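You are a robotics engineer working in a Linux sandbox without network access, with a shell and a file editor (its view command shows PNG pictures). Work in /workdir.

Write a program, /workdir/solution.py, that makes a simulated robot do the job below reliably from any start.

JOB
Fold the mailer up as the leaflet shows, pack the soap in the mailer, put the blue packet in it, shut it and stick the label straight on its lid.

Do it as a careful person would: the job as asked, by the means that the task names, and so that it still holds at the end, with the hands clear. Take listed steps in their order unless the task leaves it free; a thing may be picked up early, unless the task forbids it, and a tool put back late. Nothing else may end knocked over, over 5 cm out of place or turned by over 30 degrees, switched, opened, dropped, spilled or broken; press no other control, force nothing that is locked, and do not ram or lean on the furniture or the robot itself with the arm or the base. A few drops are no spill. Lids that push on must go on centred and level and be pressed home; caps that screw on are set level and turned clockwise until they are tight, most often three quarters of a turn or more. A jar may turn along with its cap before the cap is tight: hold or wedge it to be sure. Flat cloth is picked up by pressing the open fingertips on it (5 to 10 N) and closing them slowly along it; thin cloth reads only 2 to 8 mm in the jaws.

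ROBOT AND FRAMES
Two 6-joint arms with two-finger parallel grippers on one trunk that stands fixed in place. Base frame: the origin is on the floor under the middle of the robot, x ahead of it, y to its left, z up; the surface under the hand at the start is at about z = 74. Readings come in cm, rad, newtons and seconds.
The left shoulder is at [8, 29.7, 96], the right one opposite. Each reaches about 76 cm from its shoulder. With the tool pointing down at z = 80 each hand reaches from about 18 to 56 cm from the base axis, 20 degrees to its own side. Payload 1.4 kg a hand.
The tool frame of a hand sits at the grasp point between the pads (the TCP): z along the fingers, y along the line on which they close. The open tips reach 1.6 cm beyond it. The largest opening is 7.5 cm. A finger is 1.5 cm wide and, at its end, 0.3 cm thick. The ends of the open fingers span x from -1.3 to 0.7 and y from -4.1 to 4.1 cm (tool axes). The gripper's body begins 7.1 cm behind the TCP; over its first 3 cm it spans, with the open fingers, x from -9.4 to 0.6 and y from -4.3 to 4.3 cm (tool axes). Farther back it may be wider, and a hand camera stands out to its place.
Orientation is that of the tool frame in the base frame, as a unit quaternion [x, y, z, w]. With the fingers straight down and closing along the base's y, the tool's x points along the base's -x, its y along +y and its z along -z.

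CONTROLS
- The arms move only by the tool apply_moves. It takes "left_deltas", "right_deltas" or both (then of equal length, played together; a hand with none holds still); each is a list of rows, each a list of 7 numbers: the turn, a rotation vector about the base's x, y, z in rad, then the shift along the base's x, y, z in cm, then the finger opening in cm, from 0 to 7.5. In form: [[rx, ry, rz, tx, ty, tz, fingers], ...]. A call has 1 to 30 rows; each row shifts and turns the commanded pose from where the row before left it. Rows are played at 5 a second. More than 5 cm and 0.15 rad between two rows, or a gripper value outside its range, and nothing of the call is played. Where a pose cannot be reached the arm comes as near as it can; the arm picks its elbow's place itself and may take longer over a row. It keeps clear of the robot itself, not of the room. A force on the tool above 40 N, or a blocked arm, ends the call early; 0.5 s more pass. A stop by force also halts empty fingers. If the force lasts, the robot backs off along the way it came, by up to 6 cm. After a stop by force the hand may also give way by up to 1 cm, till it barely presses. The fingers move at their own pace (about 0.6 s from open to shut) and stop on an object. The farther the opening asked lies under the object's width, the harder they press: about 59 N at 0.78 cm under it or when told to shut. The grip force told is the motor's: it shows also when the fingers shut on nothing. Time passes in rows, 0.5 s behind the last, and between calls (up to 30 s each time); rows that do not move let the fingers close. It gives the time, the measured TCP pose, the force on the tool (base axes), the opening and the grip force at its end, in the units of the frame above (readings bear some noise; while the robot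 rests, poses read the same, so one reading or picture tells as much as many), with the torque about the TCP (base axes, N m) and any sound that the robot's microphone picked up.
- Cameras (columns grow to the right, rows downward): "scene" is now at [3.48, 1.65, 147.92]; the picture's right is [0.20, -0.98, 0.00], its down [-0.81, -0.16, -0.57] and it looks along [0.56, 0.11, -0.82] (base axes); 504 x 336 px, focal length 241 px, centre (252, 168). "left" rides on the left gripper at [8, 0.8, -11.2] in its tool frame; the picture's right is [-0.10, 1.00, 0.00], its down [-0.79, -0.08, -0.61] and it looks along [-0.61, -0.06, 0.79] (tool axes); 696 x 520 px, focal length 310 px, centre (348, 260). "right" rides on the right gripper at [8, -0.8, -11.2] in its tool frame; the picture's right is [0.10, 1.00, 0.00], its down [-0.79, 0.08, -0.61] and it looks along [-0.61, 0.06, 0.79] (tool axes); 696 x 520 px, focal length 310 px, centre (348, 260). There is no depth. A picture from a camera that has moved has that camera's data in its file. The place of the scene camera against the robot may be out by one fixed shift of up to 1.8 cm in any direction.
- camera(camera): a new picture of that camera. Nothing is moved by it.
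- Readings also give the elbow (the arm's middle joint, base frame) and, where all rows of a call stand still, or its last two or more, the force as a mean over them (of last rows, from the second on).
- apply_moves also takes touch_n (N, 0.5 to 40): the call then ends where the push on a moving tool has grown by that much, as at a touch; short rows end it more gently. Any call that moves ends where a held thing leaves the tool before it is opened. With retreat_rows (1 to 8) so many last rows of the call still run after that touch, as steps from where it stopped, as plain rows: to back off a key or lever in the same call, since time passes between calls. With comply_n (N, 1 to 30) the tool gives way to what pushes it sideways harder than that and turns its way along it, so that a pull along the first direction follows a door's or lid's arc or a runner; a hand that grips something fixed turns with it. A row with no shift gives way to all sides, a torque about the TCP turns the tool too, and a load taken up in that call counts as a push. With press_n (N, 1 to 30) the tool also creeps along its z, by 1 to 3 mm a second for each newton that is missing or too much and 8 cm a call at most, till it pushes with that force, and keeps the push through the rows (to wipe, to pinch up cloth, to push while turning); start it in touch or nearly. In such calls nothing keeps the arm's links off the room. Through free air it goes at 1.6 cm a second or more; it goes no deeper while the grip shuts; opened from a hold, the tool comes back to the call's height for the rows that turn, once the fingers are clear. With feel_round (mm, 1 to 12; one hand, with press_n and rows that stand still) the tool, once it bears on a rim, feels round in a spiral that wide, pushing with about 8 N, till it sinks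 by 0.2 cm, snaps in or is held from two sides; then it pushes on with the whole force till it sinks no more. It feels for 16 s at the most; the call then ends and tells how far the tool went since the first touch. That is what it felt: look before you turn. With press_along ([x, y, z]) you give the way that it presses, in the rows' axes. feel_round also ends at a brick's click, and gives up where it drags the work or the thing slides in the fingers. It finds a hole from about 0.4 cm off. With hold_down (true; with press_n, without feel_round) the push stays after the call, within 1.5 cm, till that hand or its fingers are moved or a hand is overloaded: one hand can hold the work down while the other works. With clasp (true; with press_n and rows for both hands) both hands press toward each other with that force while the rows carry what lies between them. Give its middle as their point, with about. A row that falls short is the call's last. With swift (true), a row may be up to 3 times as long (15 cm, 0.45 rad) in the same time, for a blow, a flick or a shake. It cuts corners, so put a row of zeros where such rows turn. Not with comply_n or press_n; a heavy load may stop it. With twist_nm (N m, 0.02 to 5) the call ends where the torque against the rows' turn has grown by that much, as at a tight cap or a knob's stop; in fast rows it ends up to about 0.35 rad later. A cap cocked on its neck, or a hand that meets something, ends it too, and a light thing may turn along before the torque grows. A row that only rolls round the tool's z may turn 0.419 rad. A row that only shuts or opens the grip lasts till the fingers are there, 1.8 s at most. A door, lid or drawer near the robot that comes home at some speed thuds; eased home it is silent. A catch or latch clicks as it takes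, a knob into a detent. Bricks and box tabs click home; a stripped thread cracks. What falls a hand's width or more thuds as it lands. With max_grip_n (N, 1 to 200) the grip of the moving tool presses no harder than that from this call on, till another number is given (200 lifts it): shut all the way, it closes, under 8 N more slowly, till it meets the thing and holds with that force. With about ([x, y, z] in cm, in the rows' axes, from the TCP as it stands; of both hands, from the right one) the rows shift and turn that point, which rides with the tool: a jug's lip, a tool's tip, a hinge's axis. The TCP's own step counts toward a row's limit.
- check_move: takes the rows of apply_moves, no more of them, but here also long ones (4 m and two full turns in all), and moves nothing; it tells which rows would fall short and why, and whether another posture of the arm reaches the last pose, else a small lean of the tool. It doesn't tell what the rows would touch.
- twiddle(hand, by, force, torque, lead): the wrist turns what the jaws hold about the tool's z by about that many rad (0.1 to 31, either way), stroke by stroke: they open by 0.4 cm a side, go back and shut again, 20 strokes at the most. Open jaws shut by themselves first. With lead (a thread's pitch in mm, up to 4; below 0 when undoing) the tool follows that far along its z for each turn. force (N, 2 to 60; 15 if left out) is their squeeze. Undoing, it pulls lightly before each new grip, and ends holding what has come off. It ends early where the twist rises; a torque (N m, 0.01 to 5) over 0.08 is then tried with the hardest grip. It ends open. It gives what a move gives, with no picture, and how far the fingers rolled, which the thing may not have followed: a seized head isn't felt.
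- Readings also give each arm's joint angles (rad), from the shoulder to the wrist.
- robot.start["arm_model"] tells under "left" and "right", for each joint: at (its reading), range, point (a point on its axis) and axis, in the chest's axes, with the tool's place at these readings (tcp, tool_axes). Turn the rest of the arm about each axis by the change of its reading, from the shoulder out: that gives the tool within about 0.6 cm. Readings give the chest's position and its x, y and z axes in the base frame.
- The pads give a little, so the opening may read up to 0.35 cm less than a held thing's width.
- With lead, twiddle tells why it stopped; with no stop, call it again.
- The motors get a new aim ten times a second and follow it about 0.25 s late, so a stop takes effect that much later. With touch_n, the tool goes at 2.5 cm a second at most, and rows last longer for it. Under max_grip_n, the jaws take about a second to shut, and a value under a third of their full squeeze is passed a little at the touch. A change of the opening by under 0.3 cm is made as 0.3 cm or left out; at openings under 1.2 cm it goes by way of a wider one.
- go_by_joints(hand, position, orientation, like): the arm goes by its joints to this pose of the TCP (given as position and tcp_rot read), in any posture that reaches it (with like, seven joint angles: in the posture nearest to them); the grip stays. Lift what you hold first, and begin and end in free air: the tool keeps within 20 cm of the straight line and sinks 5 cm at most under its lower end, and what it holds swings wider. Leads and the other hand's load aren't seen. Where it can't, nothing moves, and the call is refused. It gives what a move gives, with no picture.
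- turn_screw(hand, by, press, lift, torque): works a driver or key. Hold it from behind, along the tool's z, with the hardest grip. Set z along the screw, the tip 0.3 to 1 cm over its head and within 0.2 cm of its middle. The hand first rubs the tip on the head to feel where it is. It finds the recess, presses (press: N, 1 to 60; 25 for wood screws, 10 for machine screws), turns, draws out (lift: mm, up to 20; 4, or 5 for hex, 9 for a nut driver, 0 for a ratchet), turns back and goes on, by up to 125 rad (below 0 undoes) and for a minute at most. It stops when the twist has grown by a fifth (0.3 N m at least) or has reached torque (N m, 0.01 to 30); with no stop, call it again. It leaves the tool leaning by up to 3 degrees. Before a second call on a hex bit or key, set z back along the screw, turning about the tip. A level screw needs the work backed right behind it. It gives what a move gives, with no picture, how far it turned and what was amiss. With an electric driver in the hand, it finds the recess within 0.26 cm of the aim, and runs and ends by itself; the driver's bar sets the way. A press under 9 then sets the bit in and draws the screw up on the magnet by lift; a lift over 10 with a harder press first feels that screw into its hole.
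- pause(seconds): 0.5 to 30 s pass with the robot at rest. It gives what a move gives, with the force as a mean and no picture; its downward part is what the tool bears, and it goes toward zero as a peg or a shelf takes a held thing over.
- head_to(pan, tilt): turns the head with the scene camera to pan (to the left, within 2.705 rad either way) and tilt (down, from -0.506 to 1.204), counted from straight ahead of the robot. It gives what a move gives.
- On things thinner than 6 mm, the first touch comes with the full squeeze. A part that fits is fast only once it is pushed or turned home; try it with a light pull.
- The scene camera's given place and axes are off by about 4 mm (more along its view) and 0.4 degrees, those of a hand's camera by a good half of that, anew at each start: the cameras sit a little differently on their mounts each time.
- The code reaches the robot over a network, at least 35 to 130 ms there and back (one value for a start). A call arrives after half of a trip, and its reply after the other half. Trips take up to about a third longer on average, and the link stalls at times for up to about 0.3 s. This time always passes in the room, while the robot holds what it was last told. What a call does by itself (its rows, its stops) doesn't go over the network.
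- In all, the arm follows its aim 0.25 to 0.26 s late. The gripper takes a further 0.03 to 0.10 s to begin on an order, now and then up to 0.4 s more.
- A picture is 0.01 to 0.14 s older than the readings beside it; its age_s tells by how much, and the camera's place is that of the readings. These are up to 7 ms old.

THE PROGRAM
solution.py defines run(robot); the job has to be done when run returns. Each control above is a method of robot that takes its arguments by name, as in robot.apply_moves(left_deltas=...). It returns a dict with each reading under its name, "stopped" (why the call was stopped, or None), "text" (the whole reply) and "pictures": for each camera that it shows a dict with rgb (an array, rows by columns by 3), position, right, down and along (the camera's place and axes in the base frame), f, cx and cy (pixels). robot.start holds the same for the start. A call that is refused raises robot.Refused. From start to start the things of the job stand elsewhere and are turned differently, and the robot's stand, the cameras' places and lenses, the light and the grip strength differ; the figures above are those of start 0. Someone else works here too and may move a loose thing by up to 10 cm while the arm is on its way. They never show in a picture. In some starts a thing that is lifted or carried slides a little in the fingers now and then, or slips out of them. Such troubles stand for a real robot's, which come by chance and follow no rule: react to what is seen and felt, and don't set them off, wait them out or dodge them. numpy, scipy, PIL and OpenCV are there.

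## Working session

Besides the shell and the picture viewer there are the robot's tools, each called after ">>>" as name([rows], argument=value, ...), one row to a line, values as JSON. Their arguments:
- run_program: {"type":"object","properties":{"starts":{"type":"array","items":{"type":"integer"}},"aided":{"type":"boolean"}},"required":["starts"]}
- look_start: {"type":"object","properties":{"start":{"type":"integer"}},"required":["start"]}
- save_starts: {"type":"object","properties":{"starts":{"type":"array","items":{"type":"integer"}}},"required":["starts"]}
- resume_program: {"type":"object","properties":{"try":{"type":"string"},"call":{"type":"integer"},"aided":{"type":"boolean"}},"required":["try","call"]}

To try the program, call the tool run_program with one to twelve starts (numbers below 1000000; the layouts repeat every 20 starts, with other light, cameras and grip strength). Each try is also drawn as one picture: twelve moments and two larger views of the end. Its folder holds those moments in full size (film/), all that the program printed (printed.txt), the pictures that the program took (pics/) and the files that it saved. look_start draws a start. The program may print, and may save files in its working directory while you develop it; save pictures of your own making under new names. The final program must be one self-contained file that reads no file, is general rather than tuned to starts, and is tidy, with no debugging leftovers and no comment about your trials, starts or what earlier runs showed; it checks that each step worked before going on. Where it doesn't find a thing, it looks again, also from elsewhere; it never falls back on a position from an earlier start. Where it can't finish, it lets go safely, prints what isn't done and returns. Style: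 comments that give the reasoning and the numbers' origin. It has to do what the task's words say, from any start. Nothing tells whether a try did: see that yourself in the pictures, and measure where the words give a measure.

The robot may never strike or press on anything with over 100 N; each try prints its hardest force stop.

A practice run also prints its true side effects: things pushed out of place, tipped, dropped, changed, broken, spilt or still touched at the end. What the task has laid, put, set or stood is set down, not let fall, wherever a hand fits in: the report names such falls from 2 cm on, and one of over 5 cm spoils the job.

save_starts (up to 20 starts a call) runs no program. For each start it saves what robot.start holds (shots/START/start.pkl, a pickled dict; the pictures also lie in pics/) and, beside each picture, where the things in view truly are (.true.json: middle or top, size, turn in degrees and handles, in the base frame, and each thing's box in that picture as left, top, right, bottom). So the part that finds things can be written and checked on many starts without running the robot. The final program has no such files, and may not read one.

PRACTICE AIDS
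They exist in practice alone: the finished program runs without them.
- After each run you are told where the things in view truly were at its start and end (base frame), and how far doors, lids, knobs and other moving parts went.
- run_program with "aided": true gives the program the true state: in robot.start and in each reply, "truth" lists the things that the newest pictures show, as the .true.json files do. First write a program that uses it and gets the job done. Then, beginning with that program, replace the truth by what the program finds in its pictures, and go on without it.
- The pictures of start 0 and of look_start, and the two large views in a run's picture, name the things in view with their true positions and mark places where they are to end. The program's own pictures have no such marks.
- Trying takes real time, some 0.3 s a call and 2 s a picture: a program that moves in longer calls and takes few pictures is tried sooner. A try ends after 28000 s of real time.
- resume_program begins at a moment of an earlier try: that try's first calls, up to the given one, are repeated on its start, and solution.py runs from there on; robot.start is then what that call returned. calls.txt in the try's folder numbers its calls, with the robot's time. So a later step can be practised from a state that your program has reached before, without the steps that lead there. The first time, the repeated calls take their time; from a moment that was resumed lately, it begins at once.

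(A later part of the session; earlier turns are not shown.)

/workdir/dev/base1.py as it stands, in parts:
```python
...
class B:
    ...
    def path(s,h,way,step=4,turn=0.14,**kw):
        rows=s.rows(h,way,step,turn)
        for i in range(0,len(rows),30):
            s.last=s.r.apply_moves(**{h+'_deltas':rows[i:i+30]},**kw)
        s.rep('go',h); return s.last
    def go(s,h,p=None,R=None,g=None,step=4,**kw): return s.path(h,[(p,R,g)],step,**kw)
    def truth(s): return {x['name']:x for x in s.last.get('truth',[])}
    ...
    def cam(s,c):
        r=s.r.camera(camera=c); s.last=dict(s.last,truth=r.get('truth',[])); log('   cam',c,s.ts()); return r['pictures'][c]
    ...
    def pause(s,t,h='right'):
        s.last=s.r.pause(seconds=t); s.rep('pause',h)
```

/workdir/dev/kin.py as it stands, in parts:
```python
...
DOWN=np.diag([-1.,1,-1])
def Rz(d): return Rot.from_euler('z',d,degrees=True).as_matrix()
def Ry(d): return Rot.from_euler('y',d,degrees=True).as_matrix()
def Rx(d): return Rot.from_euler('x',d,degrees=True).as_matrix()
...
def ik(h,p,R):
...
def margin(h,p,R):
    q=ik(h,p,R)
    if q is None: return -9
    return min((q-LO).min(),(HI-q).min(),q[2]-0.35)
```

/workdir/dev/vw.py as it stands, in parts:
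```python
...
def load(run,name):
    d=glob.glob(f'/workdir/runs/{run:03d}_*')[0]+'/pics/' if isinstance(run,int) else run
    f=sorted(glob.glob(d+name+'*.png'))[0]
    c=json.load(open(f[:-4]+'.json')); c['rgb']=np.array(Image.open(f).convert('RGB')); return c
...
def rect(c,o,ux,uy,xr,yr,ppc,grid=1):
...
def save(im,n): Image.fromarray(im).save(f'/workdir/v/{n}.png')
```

```bash
cd /workdir && sed -e 's/Fo \[[^]]*\]//' runs/009_start3/log.txt | tail -n +6 | awk '{$4="";$5="";$6=""; print}'
```

```text
11.3 hold l    ] err [-0.1 -0.13 -0.28] 0.6 F [-1.5, 2.0, 13.8] g 0.0 [37.1, 0.1, 74.2] -84.0 0
14.8 go r    err [-0.06 0.13 -0.11] 0.4 F [0.2, -1.1, 0.2] g 3.04 [37.1, 0.1, 74.2] -84.0 0
17.2 touch r    err [0.14 0.07 0. ] 0.6 F [-0.1, 0.6, -0.8] g 3.04 [37.1, 0.1, 74.2] -84.0 0 ['stopped in row 9 (']
[0. 0. 0.38]   
18.1 go r    err [ 0.1 0.08 -0.01] 0.5 F [0.1, -0.8, -0.2] g 3.04 [37.1, 0.1, 74.2] -84.0 0
19.9 go r    err [ 0.01 -0. 0.05] 0.5 F [-1.0, -0.5, 0.3] g 3.04 [37.1, 0.1, 74.2] -84.0 0
cam right [37.1,    0
21.2 go r    ] err [ 0.07 0.06 -0.01] 0.5 F [-0.2, 1.1, -1.6] g 3.04 [37.1, 0.1, 74.2] -84.0 0
22.2 go r    err [ 0.02 0.01 -0.05] 0.5 F [0.1, -0.3, -0.9] g 3.04 [37.1, 0.1, 74.2] -84.0 0
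23.5 go r    err [ 0.09 -0. 0.01] 0.5 F [-0.2, 0.1, -1.4] g 3.04 [37.1, 0.1, 74.2] -84.0 0
24.7 go r    err [ 0.05 0.09 -0.07] 0.5 F [-0.4, 0.0, -0.5] g 3.04 [37.1, 0.1, 74.2] -84.0 0
25.8 go r    err [0.06 0.06 0.04] 0.5 F [-0.3, 0.3, 1.6] g 3.04 [37.1, 0.1, 74.2] -84.0 0
26.9 go r    err [-0.03 -0.02 -0.04] 0.6 F [-0.4, -0.8, 0.5] g 3.04 [37.1, 0.1, 74.2] -84.0 0
cam right [37.1,    0
28.4 go r    ] err [0.05 0.06 0.08] 0.2 F [0.1, -0.7, 0.0] g 1.23 [37.1, 0.1, 74.2] -84.0 0
29.2 go r    ] err [0.06 0.06 0.07] 0.2 F [1.1, -0.1, 0.0] g 0.0 [37.1, 0.1, 74.2] -84.0 0
30.1 go l    err [-0.04 0.07 -1.05] 0.5 F [0.3, -0.3, -0.9] g 0.0 [37.1, 0.1, 74.2] -84.0 0
31.7 go l    err [ 0.22 0.07 -0.92] 0.5 F [1.9, -0.1, 0.0] g 0.0 [37.1, 0.1, 74.2] -84.0 0
cam left [37.1,    0
34.2 go r    err [0.04 0.12 0.07] 0.4 F [-0.7, -0.9, 0.8] g 0.0 [37.1, 0.1, 74.2] -84.0 0
35.5 go r    err [-0.01 0.12 0.08] 0.3 F [0.8, 0.5, -0.5] g 4.0 [37.1, 0.1, 74.2] -84.0 0
36.9 go r    err [-0.05 0.12 0.04] 0.2 F [-1.2, -0.2, -0.5] g 5.0 [37.1, 0.1, 74.2] -84.0 0
38.6 pause r    err [-0.05 0.12 0.04] 0.3 F [0.5, 0.2, 0.9] g 5.0 [37.1, 0.1, 74.2] -84.0 0
44.2 pause r    err [-0.06 0.1 0.02] 0.3 F [0.3, 0.1, 1.0] g 5.0 [37.1, 0.1, 74.2] -84.0 0
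45.1 go r    ] err [ 0.03 -0.01 0.02] 0.5 F [-1.0, -0.1, -0.5] g 4.1 [37.1, 0.1, 74.2] -84.0 0
48.2 go r    ] err [0.06 0.07 0.03] 0.4 F [1.0, -0.3, -0.6] g 0.0 [37.1, 0.1, 74.2] -84.0 0
50.4 go r    err [-0.08 0.07 0.06] 0.3 F [-1.3, 0.5, -0.6] g 0.0 [37.1, 0.1, 74.2] -84.0 0
51.7 go r    err [0.01 0.1 0.1 ] 0.4 F [-0.3, -0.6, 1.0] g 4.0 [37.1, 0.1, 74.2] -84.0 0
53.7 go r    err [-0.08 0.05 0.01] 0.3 F [0.3, 0.8, 0.1] g 5.0 [37.1, 0.1, 74.2] -84.0 0
55.4 pause r    err [-0.09 0.05 -0. ] 0.4 F [-0.9, 0.9, -0.4] g 5.0 [37.1, 0.1, 74.2] -84.0 0
61.0 pause r    err [-0.09 0.04 0.01] 0.3 F [0.3, 0.4, 0.0] g 5.0 [37.1, 0.1, 74.2] -84.0 0
62.5 go r    ] err [-0.11 0.07 0.06] 0.2 F [0.1, -0.1, 0.7] g 4.1 [37.1, 0.1, 74.2] -84.0 0
65.6 go r    ] err [-0.05 0.01 0. ] 0.3 F [-0.1, 0.7, -0.4] g 0.0 [37.1, 0.1, 74.2] -84.0 0
67.9 go r    err [0.06 0.03 0.1 ] 0.7 F [-0.4, -0.5, -0.7] g 0.0 [37.1, 0.1, 74.2] -84.0 0
78.5 pause r    err [0.09 0.05 0.11] 0.8 F [-0.3, -0.9, 0.8] g 0.0 [37.1, 0.1, 74.2] -84.0 0
79.8 go r    err [0.07 0.06 0.11] 0.6 F [0.5, 0.6, -0.6] g 4.0 [37.1, 0.1, 74.2] -84.0 0
81.8 go r    err [ 0.03 0.03 -0.02] 0.1 F [0.2, 0.9, -1.0] g 5.0 [37.1, 0.1, 74.2] -84.0 0
83.5 pause r    err [-0.01 0.01 -0.07] 0.2 F [0.5, 1.0, -0.5] g 5.0 [37.1, 0.1, 74.2] -84.0 0
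89.1 pause r    err [-0.01 -0. -0.07] 0.2 F [0.5, 0.7, 0.0] g 5.0 [37.1, 0.1, 74.2] -84.0 0
90.2 go r    ] err [0.06 0.17 0.06] 0.2 F [-0.1, 0.6, 0.9] g 4.1 [37.1, 0.1, 74.2] -84.0 0
93.4 go r    ] err [0.01 0.06 0.04] 0.3 F [0.9, 0.0, -0.5] g 0.0 [37.1, 0.1, 74.2] -84.0 0
97.1 go r    err [-0.07 0.06 0.03] 0.4 F [-2.7, -1.1, -0.8] g 0.0 [37.1, 0.1, 74.2] -84.0 0
98.1 go r    err [-0.06 0.07 0.03] 0.4 F [0.0, -1.2, 0.0] g 4.0 [37.1, 0.1, 74.2] -84.0 0
100.2 go r    err [ 0.08 0.1 -0.11] 0.3 F [0.7, 0.4, -0.4] g 5.0 [37.1, 0.1, 74.2] -84.0 0
101.8 pause r    err [ 0.07 0.1 -0.1 ] 0.4 F [0.8, 0.2, -0.5] g 5.0 [37.1, 0.1, 74.2] -84.0 0
107.5 pause r    err [ 0.06 0.09 -0.1 ] 0.4 F [0.5, -0.5, -0.5] g 5.0 [37.1, 0.1, 74.2] -84.0 0
109.1 go r    ] err [0.03 0.16 0.05] 0.3 F [-0.2, -0.1, 0.8] g 4.12 [37.1, 0.1, 74.2] -84.0 0
112.2 go r    ] err [0.03 0.06 0.04] 0.3 F [0.5, 0.2, -0.1] g 0.0 [37.1, 0.1, 74.2] -84.0 0
UNREACHABLE -9    
115.8 go r    err [-0.54 -0.13 0.35] 8.0 F [-2.1, -1.4, -0.7] g 0.0 [37.1, 0.1, 74.2] -84.0 0
UNREACHABLE -9    
117.0 go r    err [-0.52 -0.08 0.32] 8.0 F [-0.2, -1.0, 0.6] g 4.0 [37.1, 0.1, 74.2] -84.0 0
UNREACHABLE -9    
UNREACHABLE -9    
UNREACHABLE -0.02398153682264259    
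119.1 go r    err [-0.57 -0.1 0.15] 7.8 F [1.4, 0.6, 0.2] g 5.0 [37.1, 0.1, 74.2] -84.0 0
120.7 pause r    err [-0.62 -0.08 0.16] 7.7 F [0.6, 0.6, -0.2] g 5.0 [37.1, 0.1, 74.2] -84.0 0
126.4 pause r    err [-0.6 -0.07 0.18] 7.7 F [0.5, -0.3, 0.4] g 5.0 [37.1, 0.1, 74.2] -84.0 0
128.4 go r    ] err [-0.66 -0.09 0.27] 7.7 F [0.5, -0.7, 1.4] g 4.1 [37.1, 0.1, 74.2] -84.0 0
131.5 go r    ] err [-0.63 -0.13 0.27] 7.7 F [-0.2, 0.8, 0.0] g 0.0 [37.1, 0.1, 74.2] -84.0 0
UNREACHABLE -9    
135.2 go r    err [-0.47 -0.2 0.25] 8.2 F [-2.9, -1.0, 0.3] g 0.0 [37.1, 0.1, 74.2] -84.0 0
145.9 pause r    err [-0.47 -0.15 0.26] 8.1 F [0.0, -0.2, 0.6] g 0.0 [37.1, 0.1, 74.2] -84.0 0
UNREACHABLE -9    
147.1 go r    err [-0.45 -0.13 0.25] 8.1 F [-1.0, -0.9, 0.0] g 4.0 [37.1, 0.1, 74.2] -84.0 0
UNREACHABLE -9    
UNREACHABLE -9    
UNREACHABLE -0.02398153682264259    
149.2 go r    err [-0.52 -0.13 0.17] 7.8 F [1.5, 0.2, 0.4] g 5.0 [37.1, 0.1, 74.2] -84.0 0
150.8 pause r    err [-0.51 -0.15 0.17] 7.8 F [0.8, -0.5, 0.5] g 5.0 [37.1, 0.1, 74.2] -84.0 0
156.5 pause r    err [-0.5 -0.14 0.18] 7.8 F [0.4, -0.1, -0.3] g 5.0 [37.1, 0.1, 74.2] -84.0 0
158.5 go r    ] err [-0.54 -0.01 0.27] 7.9 F [0.2, 0.1, 0.2] g 4.1 [37.1, 0.1, 74.2] -84.0 0
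161.6 go r    ] err [-0.56 -0.04 0.3 ] 7.9 F [0.0, -0.5, 0.5] g 0.0 [37.1, 0.1, 74.2] -84.0 0
cam left [37.1,    0
```

```bash
cd /workdir && cat >> dev/kin.py <<'E'
def _ry(a): c,s=np.cos(a),np.sin(a); return np.array([[c,0,s],[0,1,0],[-s,0,c]])
def _rz(a): c,s=np.cos(a),np.sin(a); return np.array([[c,-s,0],[s,c,0],[0,0,1]])
def _rx(a): c,s=np.cos(a),np.sin(a); return np.array([[1,0,0],[0,c,-s],[0,s,c]])
def fk(h,q,full=False):
    s=1 if h=='left' else -1
    R1=_rz(-s*q[0]); p0=np.array([6,30.*s,96]); p1=p0+2*R1[:,0]
    p2=p1+26.4*(R1@_ry(q[1]))[:,2]; p3=p2+25.224*(R1@_ry(q[1]+q[2]-0.2402))[:,2]
    R4=R1@_ry(q[1]+q[2]+q[3]); p4=p3+7.4*R4[:,2]
    R5=R4@_rx(-s*(q[4]-np.pi/2)); R=R5@_rz(-s*q[5]); p=p4+4.4*R[:,0]+16.63*R[:,2]
    if full: return p,R,np.array([p0,p1,p2,p3,p4,p4]),np.array([[0,0,-s],R1[:,1],R1[:,1],R1[:,1],-s*R4[:,0],-s*R[:,2]])
    return p,R
E
cat >> dev/base1.py <<'E'
    def goj(s,h,p,R,g=None):
        q0=ik(h,s.p[h],s.R[h]);q1=ik(h,p,R)
        n=int(max(1,np.abs(q1-q0).max()/0.07))
        return s.path(h,[(*fk(h,q0+(q1-q0)*t),g) for t in np.linspace(0,1,n+1)[1:]],step=4.9)
E
cat dev/kin.py dev/base1.py > solution.py; cat >> solution.py <<'E'
def run(robot):
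    b=B(robot); rng=np.random.default_rng(1); D=[]
    home={'left':[25,40,92],'right':[25,-40,92]}
    for h in H: b.go(h,home[h],DOWN,g=0)
    D.append(('scene',b.cam('scene'),b.last))
    t=b.truth(); c=np.array(t['mailer']['centre']); M=Rz(t['mailer']['yaw']); c=c+M@[0,4,0]
    for h in H:
        poses=[]
        while len(poses)<22:
            R=Rz(rng.uniform(-180,180))@Rx(rng.uniform(-40,40))@Ry(rng.uniform(-45,25))@DOWN
            d=R@[-0.4,0,0.92]; cam=c-d*rng.uniform(22,36); p=cam-R@[8,0,-11.2]
            if p[2]>81 and margin(h,p,R)>0.12 and d[2]<-0.6: poses.append((p,R))
        poses.sort(key=lambda a:ik(h,*a)[5])
        for p,R in poses:
            b.goj(h,p,R); b.pause(0.5,h)
            D.append((h,b.cam(h),b.last))
        b.goj(h,home[h],DOWN)
    pickle.dump(D,open('cal.pkl','wb'))
E
python3 - <<'E'
import sys;sys.path.insert(0,'/workdir/dev')
from kin import *
for h in('left','right'):
    q=np.array([0.3,0.5,1.4,0.8,1.2,0.9]);print(ik(h,*fk(h,q)))
E
```

```text
[0.3 0.5 1.4 0.8 1.2 0.9]
[0.3 0.5 1.4 0.8 1.2 0.9]
```

>>> run_program(starts=[3,14,16], aided=true)

```text
start 3: the program ran to its end; ended at 185 s after 138 calls; force stops 0; side effects: none; picture: runs/010_start3/film.png
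truly, at the start (base frame, cm): mailer middle [37.1, 0.1, 74.1], turned -84.0 degrees; soap middle [57.1, 25.3, 74.9], turned -99.0 degrees; mailer inside top [37.5, 0.1, 74.3], turned -84.0 degrees; blue packet middle [35.8, 36.7, 74.8], turned -66.0 degrees; label middle [54.3, -26.1, 81.5], turned -86.0 degrees; mailer right front ear middle [30.6, -11.9, 74.1], turned to -0.0 degrees (shut 90.0, open 0.0); mailer right outer wall middle [38.3, -11.8, 74.1], turned to -0.0 degrees (shut 90.0, open 0.0); mailer front wall middle [29.3, -0.7, 74.1], turned to 0.0 degrees (shut 90.0, open 0.0); mailer right wall top middle [38.7, -14.8, 74.1], turned to -0.0 degrees (shut 90.0, open 0.0); mailer right inner wall middle [39.0, -17.7, 74.1], turned to 0.0 degrees (shut 90.0, open 0.0); mailer right back ear middle [45.9, -10.2, 74.1], turned to 0.0 degrees (shut 90.0, open 0.0); mailer left inner wall middle [35.2, 17.9, 74.1], turned to -0.0 degrees (shut 90.0, open 0.0); mailer back wall middle [44.8, 0.9, 74.1], turned to -0.0 degrees (shut 90.0, open 0.0); mailer left wall top middle [35.5, 15.0, 74.1], turned to -0.0 degrees (shut 90.0, open 0.0); mailer left outer wall middle [35.8, 12.0, 74.1], turned to -0.0 degrees (shut 90.0, open 0.0); mailer left front ear middle [28.3, 10.4, 74.1], turned to -0.0 degrees (shut 90.0, open 0.0)
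truly, at the end (base frame, cm): mailer middle [37.1, 0.1, 74.1], turned -84.0 degrees; soap middle [57.1, 25.3, 74.9], turned -99.0 degrees; mailer inside top [37.5, 0.1, 74.3], turned -84.0 degrees; blue packet middle [35.8, 36.7, 74.8], turned -66.0 degrees; label middle [54.3, -26.1, 81.5], turned -86.0 degrees; folded red t-shirt middle [41.9, 55.5, 77.1], turned -89.0 degrees; folded red t-shirt middle [42.2, 55.9, 75.0], turned -91.0 degrees; mailer left inner wall middle [35.2, 17.9, 74.1], turned to -0.0 degrees (shut 90.0, open 0.0); mailer left wall top middle [35.5, 15.0, 74.1], turned to -0.0 degrees (shut 90.0, open 0.0); mailer right inner wall middle [39.0, -17.7, 74.1], turned to 0.0 degrees (shut 90.0, open 0.0); mailer right wall top middle [38.7, -14.8, 74.1], turned to -0.0 degrees (shut 90.0, open 0.0); mailer right front ear middle [30.6, -11.9, 74.1], turned to -0.0 degrees (shut 90.0, open 0.0); mailer left front ear middle [28.3, 10.4, 74.1], turned to -0.0 degrees (shut 90.0, open 0.0); mailer left outer wall middle [35.8, 12.0, 74.1], turned to -0.0 degrees (shut 90.0, open 0.0); mailer right outer wall middle [38.3, -11.8, 74.1], turned to -0.0 degrees (shut 90.0, open 0.0); mailer left back ear middle [43.5, 12.1, 74.1], turned to 0.0 degrees (shut 90.0, open 0.0)
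truly, parts that move: mailer right front ear turns from 90 (shut) to 0 (open) degrees: -0 at the start, -0 to -0 on the way, -0 at the end; mailer right outer wall turns from 90 (shut) to 0 (open) degrees: -0 at the start, -0 to -0 on the way, -0 at the end; mailer front wall turns from 90 (shut) to 0 (open) degrees: 0 at the start, 0 to 0 on the way, 0 at the end; mailer right wall top turns from 90 (shut) to 0 (open) degrees: -0 at the start, -0 to -0 on the way, -0 at the end; mailer right inner wall turns from 90 (shut) to 0 (open) degrees: 0 at the start, 0 to 0 on the way, 0 at the end; mailer right back ear turns from 90 (shut) to 0 (open) degrees: 0 at the start, 0 to 0 on the way, 0 at the end; mailer left inner wall turns from 90 (shut) to 0 (open) degrees: -0 at the start, -0 to -0 on the way, -0 at the end; mailer back wall turns from 90 (shut) to 0 (open) degrees: -0 at the start, -0 to -0 on the way, -0 at the end

start 14: the program ran to its end; ended at 192 s after 137 calls; force stops 0; side effects: none; picture: runs/010_start14/film.png
truly, at the start (base frame, cm): mailer middle [38.5, 2.7, 74.1], turned -78.0 degrees; soap middle [32.8, 30.0, 74.9], turned 158.0 degrees; mailer inside top [38.9, 2.7, 74.3], turned -78.0 degrees; blue packet middle [51.0, 23.3, 74.8], turned 52.0 degrees; label middle [46.1, -30.4, 81.5], turned -126.0 degrees; mailer right front ear middle [33.3, -9.9, 74.1], turned to 0.0 degrees (shut 90.0, open 0.0); mailer right outer wall middle [40.9, -9.1, 74.2], turned to 0.0 degrees (shut 90.0, open 0.0); mailer front wall middle [30.9, 1.1, 74.1], turned to 0.0 degrees (shut 90.0, open 0.0); mailer right wall top middle [41.5, -12.0, 74.2], turned to -0.0 degrees (shut 90.0, open 0.0); mailer left front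 ear middle [28.8, 12.1, 74.1], turned to -0.0 degrees (shut 90.0, open 0.0); mailer right inner wall middle [42.1, -14.9, 74.2], turned to -0.0 degrees (shut 90.0, open 0.0); mailer left outer wall middle [36.1, 14.4, 74.1], turned to -0.0 degrees (shut 90.0, open 0.0); mailer left wall top middle [35.5, 17.4, 74.1], turned to -0.0 degrees (shut 90.0, open 0.0); mailer left inner wall middle [35.0, 20.2, 74.1], turned to -0.0 degrees (shut 90.0, open 0.0); mailer right back ear middle [48.3, -6.8, 74.2], turned to 0.0 degrees (shut 90.0, open 0.0); mailer left back ear middle [43.8, 15.2, 74.1], turned to 0.0 degrees (shut 90.0, open 0.0)
truly, at the end (base frame, cm): mailer middle [38.5, 2.7, 74.1], turned -78.0 degrees; soap middle [32.8, 30.0, 74.9], turned 158.0 degrees; mailer inside top [38.9, 2.7, 74.3], turned -78.0 degrees; blue packet middle [51.0, 23.3, 74.8], turned 52.0 degrees; label middle [46.1, -30.4, 81.5], turned -126.0 degrees; mailer left inner wall middle [35.0, 20.2, 74.1], turned to -0.0 degrees (shut 90.0, open 0.0); label feeder middle [49.8, -33.1, 77.7], turned -126.0 degrees; folded red t-shirt middle [41.9, 60.5, 77.1], turned -89.0 degrees; mailer left wall top middle [35.5, 17.4, 74.1], turned to -0.0 degrees (shut 90.0, open 0.0); folded red t-shirt middle [42.2, 60.9, 75.0], turned -91.0 degrees; mailer left outer wall middle [36.1, 14.4, 74.1], turned to -0.0 degrees (shut 90.0, open 0.0); mailer left front ear middle [28.8, 12.1, 74.1], turned to -0.0 degrees (shut 90.0, open 0.0); mailer right inner wall middle [42.1, -14.9, 74.2], turned to -0.0 degrees (shut 90.0, open 0.0); mailer right front ear middle [33.3, -9.9, 74.1], turned to 0.0 degrees (shut 90.0, open 0.0); mailer left back ear middle [43.8, 15.2, 74.1], turned to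 0.0 degrees (shut 90.0, open 0.0); mailer right wall top middle [41.5, -12.0, 74.2], turned to -0.0 degrees (shut 90.0, open 0.0)
truly, parts that move: mailer right front ear turns from 90 (shut) to 0 (open) degrees: 0 at the start, 0 to 0 on the way, 0 at the end; mailer right outer wall turns from 90 (shut) to 0 (open) degrees: 0 at the start, 0 to 0 on the way, 0 at the end; mailer front wall turns from 90 (shut) to 0 (open) degrees: 0 at the start, 0 to 0 on the way, 0 at the end; mailer right wall top turns from 90 (shut) to 0 (open) degrees: -0 at the start, -0 to -0 on the way, -0 at the end; mailer left front ear turns from 90 (shut) to 0 (open) degrees: -0 at the start, -0 to -0 on the way, -0 at the end; mailer right inner wall turns from 90 (shut) to 0 (open) degrees: -0 at the start, -0 to -0 on the way, -0 at the end; mailer left outer wall turns from 90 (shut) to 0 (open) degrees: -0 at the start, -0 to -0 on the way, -0 at the end; mailer left wall top turns from 90 (shut) to 0 (open) degrees: -0 at the start, -0 to -0 on the way, -0 at the end

start 16: the program ran to its end; ended at 182 s after 138 calls; force stops 0; side effects: none; picture: runs/010_start16/film.png
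truly, at the start (base frame, cm): mailer middle [40.5, -1.2, 74.1], turned 103.0 degrees; soap middle [33.6, 25.2, 74.9], turned 144.0 degrees; mailer inside top [40.1, -1.3, 74.3], turned 103.0 degrees; blue packet middle [44.2, 38.6, 74.8], turned 23.0 degrees; label middle [31.6, -42.2, 81.5], turned -96.0 degrees; mailer left back ear middle [35.6, -13.8, 74.1], turned to 0.0 degrees (shut 90.0, open 0.0); mailer left lid wing middle [27.6, -14.5, 74.1], turned to 0.0 degrees (shut 90.0, open 0.0); mailer back wall middle [32.9, -2.9, 74.1], turned to -0.0 degrees (shut 90.0, open 0.0); mailer right inner wall middle [36.5, 16.2, 74.1], turned to 0.0 degrees (shut 90.0, open 0.0); mailer lid middle [25.4, -4.7, 74.1], turned to -0.0 degrees (shut 90.0, open 0.0); mailer right wall top middle [37.1, 13.4, 74.1], turned to -0.0 degrees (shut 90.0, open 0.0); mailer left outer wall middle [43.2, -12.9, 74.1], turned to -0.0 degrees (shut 90.0, open 0.0); mailer right outer wall middle [37.8, 10.5, 74.1], turned to -0.0 degrees (shut 90.0, open 0.0); mailer left wall top middle [43.9, -15.8, 74.1], turned to -0.0 degrees (shut 90.0, open 0.0); mailer tuck flap middle [18.4, -6.3, 74.1], turned to -0.0 degrees (shut 90.0, open 0.0); mailer right back ear middle [30.5, 8.0, 74.1], turned to 0.0 degrees (shut 90.0, open 0.0)
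truly, at the end (base frame, cm): mailer middle [40.5, -1.2, 74.1], turned 103.0 degrees; soap middle [33.6, 25.2, 74.9], turned 144.0 degrees; mailer inside top [40.1, -1.3, 74.3], turned 103.0 degrees; blue packet middle [44.2, 38.6, 74.8], turned 23.0 degrees; label middle [31.6, -42.2, 81.5], turned -96.0 degrees; label feeder middle [36.1, -42.7, 77.7], turned -96.0 degrees; folded red t-shirt middle [41.9, 55.5, 77.1], turned -89.0 degrees; folded red t-shirt middle [42.2, 56.0, 75.0], turned -91.0 degrees; mailer left lid wing middle [27.6, -14.5, 74.1], turned to 0.0 degrees (shut 90.0, open 0.0); mailer right inner wall middle [36.5, 16.2, 74.1], turned to 0.0 degrees (shut 90.0, open 0.0); mailer left back ear middle [35.6, -13.8, 74.1], turned to 0.0 degrees (shut 90.0, open 0.0); mailer left inner wall middle [44.5, -18.6, 74.1], turned to -0.0 degrees (shut 90.0, open 0.0); mailer right wall top middle [37.1, 13.4, 74.1], turned to -0.0 degrees (shut 90.0, open 0.0); mailer left wall top middle [43.9, -15.8, 74.1], turned to -0.0 degrees (shut 90.0, open 0.0); mailer left outer wall middle [43.2, -12.9, 74.1], turned to -0.0 degrees (shut 90.0, open 0.0); mailer right outer wall middle [37.8, 10.5, 74.1], turned to -0.0 degrees (shut 90.0, open 0.0)
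truly, parts that move: mailer left back ear turns from 90 (shut) to 0 (open) degrees: 0 at the start, 0 to 0 on the way, 0 at the end; mailer left lid wing turns from 90 (shut) to 0 (open) degrees: 0 at the start, 0 to 0 on the way, 0 at the end; mailer back wall turns from 90 (shut) to 0 (open) degrees: -0 at the start, -0 to -0 on the way, -0 at the end; mailer right inner wall turns from 90 (shut) to 0 (open) degrees: 0 at the start, 0 to 0 on the way, 0 at the end; mailer lid turns from 90 (shut) to 0 (open) degrees: -0 at the start, -0 to -0 on the way, -0 at the end; mailer right wall top turns from 90 (shut) to 0 (open) degrees: -0 at the start, -0 to -0 on the way, -0 at the end; mailer left outer wall turns from 90 (shut) to 0 (open) degrees: -0 at the start, -0 to -0 on the way, -0 at the end; mailer right outer wall turns from 90 (shut) to 0 (open) degrees: -0 at the start, -0 to -0 on the way, -0 at the end
```

```bash
cd /workdir && cat > /tmp/a.py <<'E'
import sys;sys.path.insert(0,'/workdir/dev')
from vw import *;from kin import *
import pickle
D=pickle.load(open('/workdir/runs/010_start3/cal.pkl','rb'))
R=Rz(-84)
sc=[]
for i,(h,c,_) in enumerate(D[1:],1):
    im=rect(c,[37.1,0.1,74.3],R[:,0],R[:,1],(-24,24),(-14,29),5,0).astype(int)
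    sc.append((int(((im[...,0]-im[...,2])>25).sum()),i,round(c['position'][2]-74)))
sc.sort(reverse=True);print(sc[:10])
i=sc[0][1]
save(rect(D[i][1],[37.1,0.1,74.3],R[:,0],R[:,1],(-24,24),(-14,29),25),'a')
E
python3 /tmp/a.py
```

```text
[(24524, 10, 18), (24382, 18, 26), (24340, 3, 22), (24228, 21, 25), (22840, 29, 27), (22608, 2, 28), (22520, 6, 20), (22473, 16, 24), (22149, 22, 21), (22073, 11, 16)]
```

View /workdir/v/a.png

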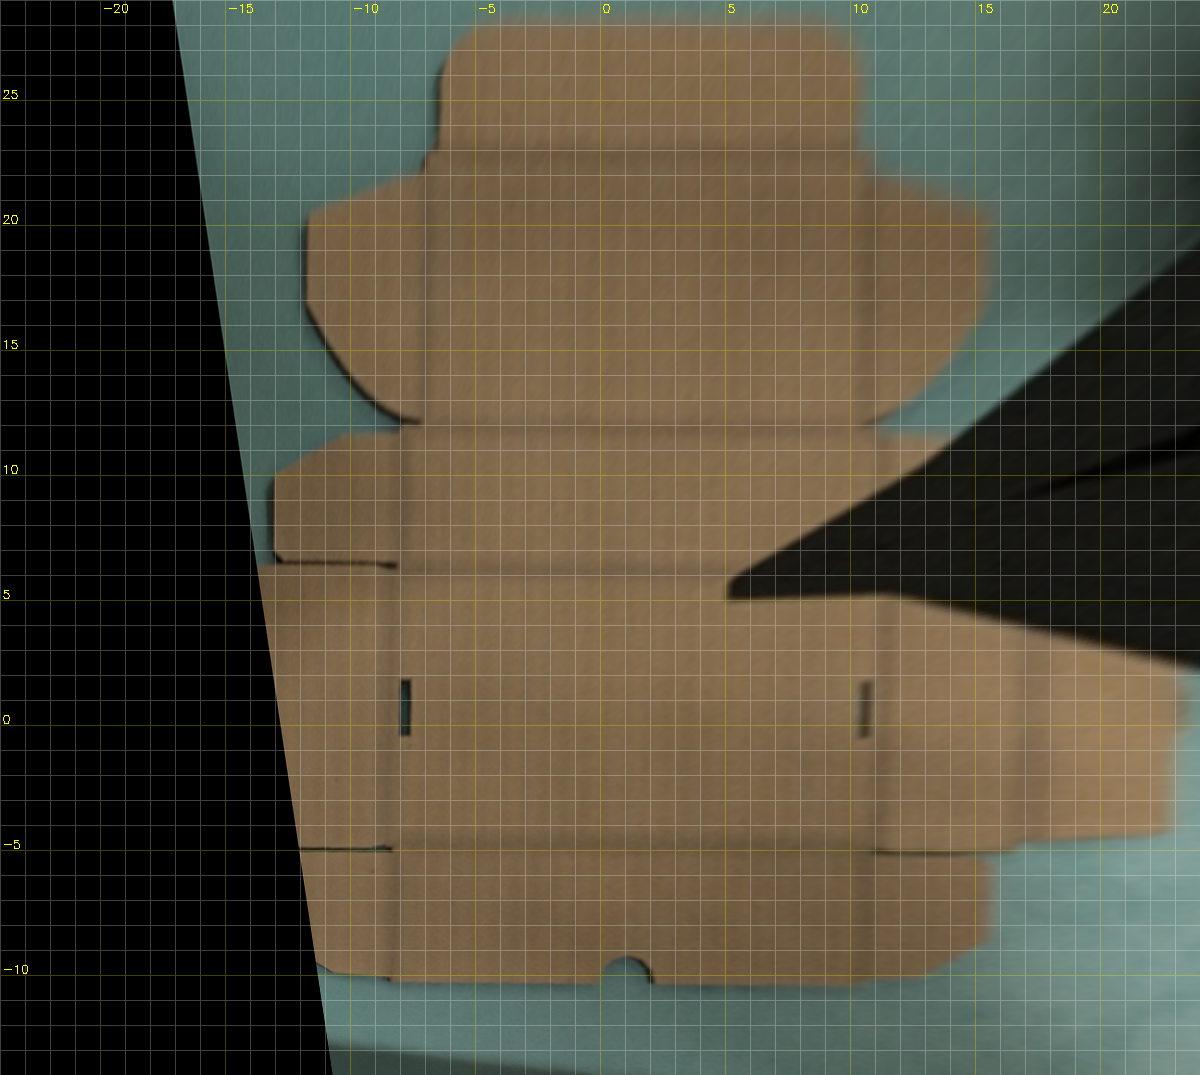

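```bash
cd /workdir && cat > dev/cal1.py <<'E'
import sys;sys.path.insert(0,'/workdir/dev')
from vw import *;from kin import *
import pickle
from scipy.optimize import least_squares
from scipy.ndimage import map_coordinates,gaussian_filter
np.set_printoptions(precision=3,suppress=True,linewidth=200)
HALF=np.array([(1.1,-10.4),(8.85,-10.4),(8.95,-10.2),(11.2,-10.05),(13.5,-8.7),(13.5,-5.7),(13.6,-5.3),(14.6,-5.3),(14.7,-4.95),(20.4,-4.6),(20.4,-1.1),(20.4,1.1),(20.4,4.6),(14.7,4.95),(14.6,5.3),(13.6,5.3),(13.5,5.7),(13.5,8.7),(11.2,10.05),(8.95,10.2),(9.5,11.1),(11,12.5),(12.6,15),(12.6,18.3),(8.2,19.8),(7.6,20.5),(7.6,23.5),(7.1,24.5),(6.1,25.05),(0,25.05)])
SKIP=[1,5,7,10,13,15,19,24]
def samples(half):
    S=[]
    for i in range(len(half)-1):
        if i in SKIP: continue
        L=np.linalg.norm(HALF[i+1]-HALF[i]);n=max(1,int(L/0.6))
        for t in (np.arange(n)+0.5)/n:
            for s in(1,-1): S.append((i,t,s))
    S=np.array(S);i=S[:,0].astype(int);t=S[:,1:2]
    P=half[i]*(1-t)+half[i+1]*t;T=half[i+1]-half[i];T/=np.linalg.norm(T,axis=1)[:,None];N=np.c_[T[:,1],-T[:,0]]
    P[:,0]*=S[:,2];N[:,0]*=S[:,2]
    return np.c_[P,np.zeros(len(P))],np.c_[N,np.zeros(len(P))],i
def pj(c,x,P):
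    d=(P-x[:3])@Rot.from_rotvec(x[3:]).as_matrix(); return d[:,:2]/d[:,2:]*c['f']+[c['cx'],c['cy']]
def match(c,x,P,N,rng):
    u=pj(c,x,P);t=pj(c,x,P+0.01*np.cross([0,0,1],N))-u;n=np.c_[t[:,1],-t[:,0]];n/=np.linalg.norm(n,axis=1)[:,None]
    n*=np.sign(((pj(c,x,P+0.01*N)-u)*n).sum(1))[:,None]
    k=np.arange(-rng-8,rng+8.1,0.5);Q=u[:,None]+k[None,:,None]*n[:,None]-0.5
    f=map_coordinates(c['F'],[Q[...,1],Q[...,0]],order=1,cval=np.nan)
    g=np.nan_to_num(f[:,:-2]-f[:,2:],nan=-9);g[:,:15]=-9;g[:,-15:]=-9
    j=g.argmax(1).clip(15,g.shape[1]-16);r=np.arange(len(j))
    a,b,d=g[r,j-1],g[r,j],g[r,j+1];o=np.clip(0.5*(a-d)/(a-2*b+d-1e-9),-1,1)
    ok=(f[r,j-5]>20)&(np.fmin(f[r,j+16],f[r,j+9])<-3)&(b>5)
    return u+n*(k[j+1]+o*0.5)[:,None],n,ok
def fitview(c,x,half,ranges=(30,20,10,5,3)):
    P,N,_=samples(half)
    for rng in ranges:
        m,n,ok=match(c,x,P,N,rng);x0=x.copy()
        r=least_squares(lambda x:np.r_[((pj(c,x,P[ok])-m[ok])*n[ok]).sum(1),(x-x0)*[.5,.5,.5,10,10,10]],x,loss='cauchy',f_scale=max(0.5,rng/6));x=r.x
    return x,(m,n,ok),np.median(np.abs(r.fun[:-6]))
if __name__=='__main__':
    V=[]
    for s in(3,14,16):
        D=pickle.load(open(f'/workdir/runs/010_start{s}/cal.pkl','rb'))
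        t=[x for x in D[0][2]['truth'] if x['name']=='mailer'][0];o=np.array(t['centre']);o[2]=74.3;M=Rz(t['yaw'])
        for h,c,L in D:
            a=c['rgb'].astype(np.float32);c['F']=gaussian_filter(a[...,0]-a[...,2],0.8)
            x=np.r_[M.T@(np.array(c['position'])-o),Rot.from_matrix(M.T@np.array([c['right'],c['down'],c['along']]).T).as_rotvec()]
            x1,m,e=fitview(c,x,HALF,(8,5,3) if h=='scene' else (30,20,10,5,3))
            V.append(dict(s=s,h=h,c=c,L=L,x0=x,x=x1,m=m,e=e,o=o,M=M))
    half=HALF.copy()
    for it in range(6):
        G=[v for v in V if v['h']!='scene' and v['e']<0.7 and v['m'][2].sum()>80]
        def res(z):
            P,N,_=samples(z.reshape(-1,2))
            return np.concatenate([((pj(v['c'],v['x'],P)-v['m'][0])*v['m'][1]).sum(1)[v['m'][2]] for v in G]+[(z-HALF.ravel())*3])
        half=least_squares(res,half.ravel(),loss='cauchy',f_scale=0.5,max_nfev=6).x.reshape(-1,2)
        for v in V: v['x'],v['m'],v['e']=fitview(v['c'],v['x'],half,(4,3))
        print(it,len(G),np.median([v['e'] for v in V]))
    print(np.round(half,2).tolist())
    acc=[]
    for v in G[:60]:
        R=Rot.from_rotvec(v['x'][3:]).as_matrix();c=dict(v['c'],position=v['x'][:3],right=R[:,0],down=R[:,1],along=R[:,2])
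        if v['s']==3:
            im=rect(c,[0,0,0],[1,0,0],[0,1,0],(-22,22),(-12,26),25,0).astype(np.float16); im[cv2.dilate(cv2.erode((im.max(2)<60).astype(np.uint8),np.ones((15,15))),np.ones((25,25)))>0]=np.nan; acc.append(im)
    A=np.stack([np.nanmedian(np.array([a[...,k] for a in acc],np.float32),0) for k in range(3)],-1)
    A=np.nan_to_num(A).astype(np.uint8); save(A,'blank')
    for v in V: v['c']={k:x for k,x in v['c'].items() if k not in('rgb','F')}
    pickle.dump((V,half),open('/workdir/dev/cal1.pkl','wb'))
E
time python3 dev/cal1.py 2>&1 | tail
```

```text
/workdir/dev/cal1.py:63: RuntimeWarning: All-NaN slice encountered
  A=np.stack([np.nanmedian(np.array([a[...,k] for a in acc],np.float32),0) for k in range(3)],-1)
0 128 0.12754195341431437
1 129 0.10272398554682244
2 129 0.09779211470057048
3 129 0.09679058257288198
4 129 0.09500866790397533
5 129 0.0948740874580978
[[1.1, -10.41], [8.85, -10.4], [8.95, -10.21], [11.19, -10.06], [13.7, -8.62], [13.7, -5.7], [13.6, -5.28], [14.6, -5.28], [14.7, -4.89], [20.36, -4.57], [20.36, -1.1], [20.36, 1.1], [20.36, 4.61], [14.7, 4.92], [14.6, 5.32], [13.6, 5.32], [13.7, 5.7], [13.71, 8.65], [11.2, 10.1], [8.95, 10.25], [9.56, 11.04], [11.06, 12.44], [12.57, 14.82], [12.57, 18.19], [8.18, 19.74], [7.75, 20.5], [7.7, 23.47], [7.05, 24.46], [6.09, 25.04], [0.0, 25.06]]
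real	0m32.241s
user	0m35.215s
sys	0m2.503s
```

View /workdir/v/blank.png

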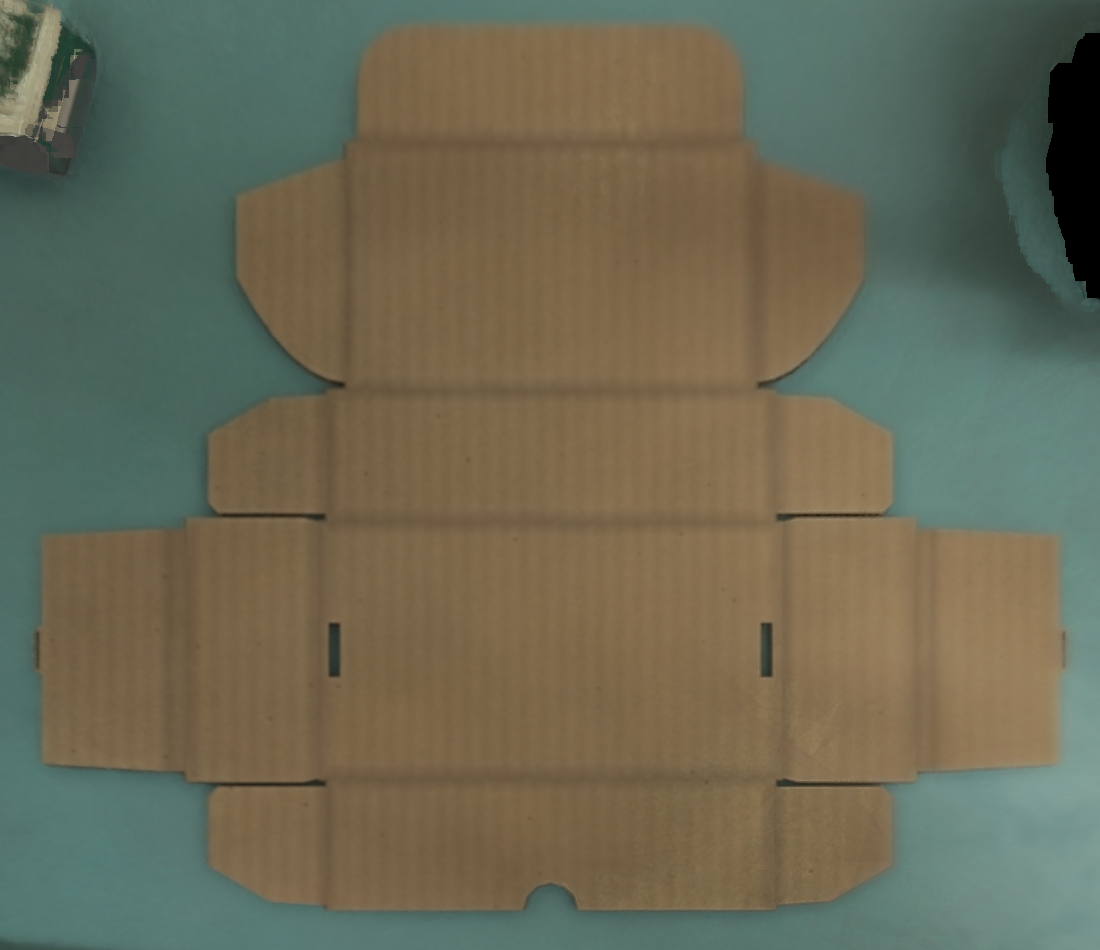

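```bash
cd /workdir
cat > dev/cal2.py <<'E'
import sys;sys.path.insert(0,'/workdir/dev')
from kin import *
import pickle
from scipy.optimize import least_squares
np.set_printoptions(precision=2,suppress=True,linewidth=200)
V,half=pickle.load(open('/workdir/dev/cal1.pkl','rb'))
def grav(h,q):
    p,R,P,A=fk(h,q,True)
    com=[(P[1]+P[2])/2,(P[2]+P[3])/2,(P[3]+P[4])/2,P[4]+1*R[:,2],P[4]+8*R[:,2]];m=[1.47,0.98,0.47,0.4,0.6]
    t=np.zeros(6)
    for j in range(1,6):
        for k in range(j-1,5): t[j]+=A[j]@np.cross((com[k]-P[j])/100,[0,0,-9.81*m[k]])
    return t
for s in(3,14,16):
    v=[v for v in V if v['s']==s and v['h']=='scene'][0]
    for h in('left','right'):
        G=[v for v in V if v['s']==s and v['h']==h and v['e']<0.3 and v['m'][2].sum()>100]
        for v in G:
            L=v['L'];c=v['c'];R=Rot.from_quat(L[h+'_tcp_rot']).as_matrix();p=np.array(L[h+'_position'])
            v['q']=ik(h,p,R);v['g']=grav(h,v['q']);v['mp']=R.T@(c['position']-p);v['mR']=R.T@np.array([c['right'],c['down'],c['along']]).T
            v['P']=v['o']+v['M']@v['x'][:3];v['R']=v['M']@Rot.from_rotvec(v['x'][3:]).as_matrix()
            v['dq']=np.delete(L[h+'_joint angles'],2)-v['q']
        mp=np.mean([v['mp'] for v in G],0);mR=Rot.from_matrix([v['mR'] for v in G]).mean().as_matrix()
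        print(s,h,len(G),'mount',mp,np.std([v['mp'] for v in G],0),'f',G[0]['c']['f'],'dq sd deg',np.degrees(np.std([v['dq'] for v in G],0)))
        for mode in(0,1,2):
            def res(z):
                o=[]
                for v in G:
                    q=v['q']+(np.radians(z[:6]) if mode else 0)+(np.radians(np.r_[0,z[15:19],0])*v['g'] if mode>1 else 0)
                    p,R=fk(h,q);Rm=Rz(z[14])
                    o+=[p+R@(mp+z[6:9])-(Rm@(v['P']-v['o'])+v['o']+[z[12],z[13],0]),np.degrees(Rot.from_matrix(R@Rot.from_rotvec(np.radians(z[9:12])).as_matrix()@mR@(Rm@v['R']).T).as_rotvec())*0.5]
                return np.r_[np.concatenate(o),z[6:9]*0.3,z[9:12]*0.3,z[12:14]*2,z[14]*0.2,z[:6]*0.01,z[15:]*0.01]
            if mode==0: print('   raw rms',np.sqrt((res(np.zeros(19))[:6*len(G)].reshape(-1,6)**2).mean(0)));continue
            r=least_squares(res,np.zeros(19));e=r.fun[:6*len(G)].reshape(-1,6)
            print('  ',mode,'rms',np.sqrt((e**2).mean(0)),'off',r.x[:6],'cam',r.x[6:12],'blank',r.x[12:15],'comp',r.x[15:])
E
python3 dev/cal2.py
```

```text
3 left 21 mount [  7.95   0.78 -11.14] [0.03 0.03 0.02] f 310.5 dq sd deg [0.03 0.06 0.1  0.09 0.05 0.08]
   raw rms [0.4  0.3  0.55 0.18 0.61 0.51]
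   1 rms [0.07 0.06 0.07 0.04 0.08 0.07] off [-0.7   0.19 -0.07  1.05 -0.28  1.  ] cam [-0.02 -0.22  0.54  0.03 -0.22  0.05] blank [-0.07  0.06  0.53] comp [0. 0. 0. 0.]
   2 rms [0.06 0.06 0.07 0.04 0.05 0.07] off [-0.69  0.23 -0.32  1.02 -0.29  1.07] cam [-0.01 -0.21  0.59  0.01 -0.22  0.04] blank [-0.05  0.04  0.57] comp [-0.01  0.03  0.55  0.33]
3 right 22 mount [  7.98  -0.79 -11.2 ] [0.04 0.04 0.02] f 310.5 dq sd deg [0.04 0.05 0.07 0.06 0.07 0.05]
   raw rms [1.18 1.05 0.61 0.84 1.96 1.37]
   1 rms [0.09 0.07 0.12 0.04 0.05 0.07] off [ 2.25 -0.81  1.22 -2.76  4.36  2.88] cam [-0.34 -0.04 -0.08 -0.15 -0.12  0.02] blank [0.17 0.14 1.14] comp [0. 0. 0. 0.]
   2 rms [0.1  0.08 0.09 0.04 0.05 0.07] off [ 2.27 -1.54  2.94 -2.74  4.33  2.86] cam [-0.34 -0.05  0.03 -0.13 -0.1   0.02] blank [0.15 0.12 1.18] comp [ 0.06 -0.34  0.47  0.48]
14 left 18 mount [  7.95   0.77 -11.15] [0.02 0.02 0.02] f 310.5 dq sd deg [0.04 0.05 0.08 0.06 0.07 0.05]
   raw rms [0.21 0.3  0.16 0.26 0.39 0.8 ]
   1 rms [0.07 0.06 0.08 0.04 0.07 0.08] off [-0.24  0.23 -0.09  0.64  0.33  1.16] cam [ 0.2   0.11 -0.14  0.04 -0.15 -0.02] blank [-0.02  0.02 -0.22] comp [0. 0. 0. 0.]
   2 rms [0.06 0.05 0.08 0.04 0.04 0.08] off [-0.25 -0.04 -0.74  0.67  0.31  1.18] cam [ 0.21  0.11 -0.07  0.02 -0.17 -0.02] blank [-0.01  0.02 -0.2 ] comp [0.02 0.12 0.58 0.41]
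14 right 20 mount [  7.95  -0.75 -11.2 ] [0.03 0.03 0.02] f 310.5 dq sd deg [0.05 0.05 0.06 0.09 0.05 0.05]
   raw rms [0.9  0.46 0.82 0.62 1.39 1.3 ]
   1 rms [0.1  0.1  0.13 0.05 0.05 0.09] off [-1.3   0.71 -0.53  2.75 -0.08  2.95] cam [-0.61 -0.01  0.78 -0.09 -0.14  0.01] blank [-0.15 -0.13 -1.4 ] comp [0. 0. 0. 0.]
   2 rms [0.11 0.1  0.11 0.06 0.05 0.09] off [-1.29  1.26  0.83  2.69 -0.08  2.97] cam [-0.61 -0.02  0.75 -0.07 -0.14  0.02] blank [-0.14 -0.11 -1.4 ] comp [-0.05 -0.29  0.05  0.25]
16 left 12 mount [  7.96   0.78 -11.14] [0.03 0.03 0.02] f 310.5 dq sd deg [0.04 0.04 0.05 0.08 0.06 0.06]
   raw rms [0.35 0.43 0.31 0.4  0.68 0.72]
   1 rms [0.03 0.04 0.06 0.04 0.07 0.04] off [ 0.51 -0.07  0.17 -0.36  1.01 -1.66] cam [-0.05  0.22 -0.21 -0.06 -0.1  -0.05] blank [ 0.   0.  -0.3] comp [0. 0. 0. 0.]
   2 rms [0.03 0.04 0.05 0.04 0.06 0.05] off [ 0.51 -0.42 -0.27 -0.34  0.99 -1.65] cam [-0.05  0.23 -0.16 -0.03 -0.09 -0.05] blank [-0.    0.01 -0.29] comp [0.03 0.08 0.4  0.43]
16 right 17 mount [  7.93  -0.75 -11.2 ] [0.05 0.03 0.02] f 310.5 dq sd deg [0.04 0.06 0.07 0.05 0.06 0.07]
   raw rms [0.69 0.83 0.57 0.33 1.93 2.18]
   1 rms [0.08 0.09 0.08 0.05 0.07 0.05] off [-2.14  0.63 -0.91  2.75 -1.96  4.01] cam [ 0.06  0.03  0.31  0.04  0.16 -0.  ] blank [-0.11 -0.07 -1.  ] comp [0. 0. 0. 0.]
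   2 rms [0.07 0.08 0.07 0.05 0.04 0.05] off [-2.13  0.51 -0.79  2.7  -1.95  4.02] cam [ 0.06  0.03  0.37  0.06  0.17 -0.  ] blank [-0.1  -0.07 -1.  ] comp [ 0.01 -0.04  0.52  0.68]
```

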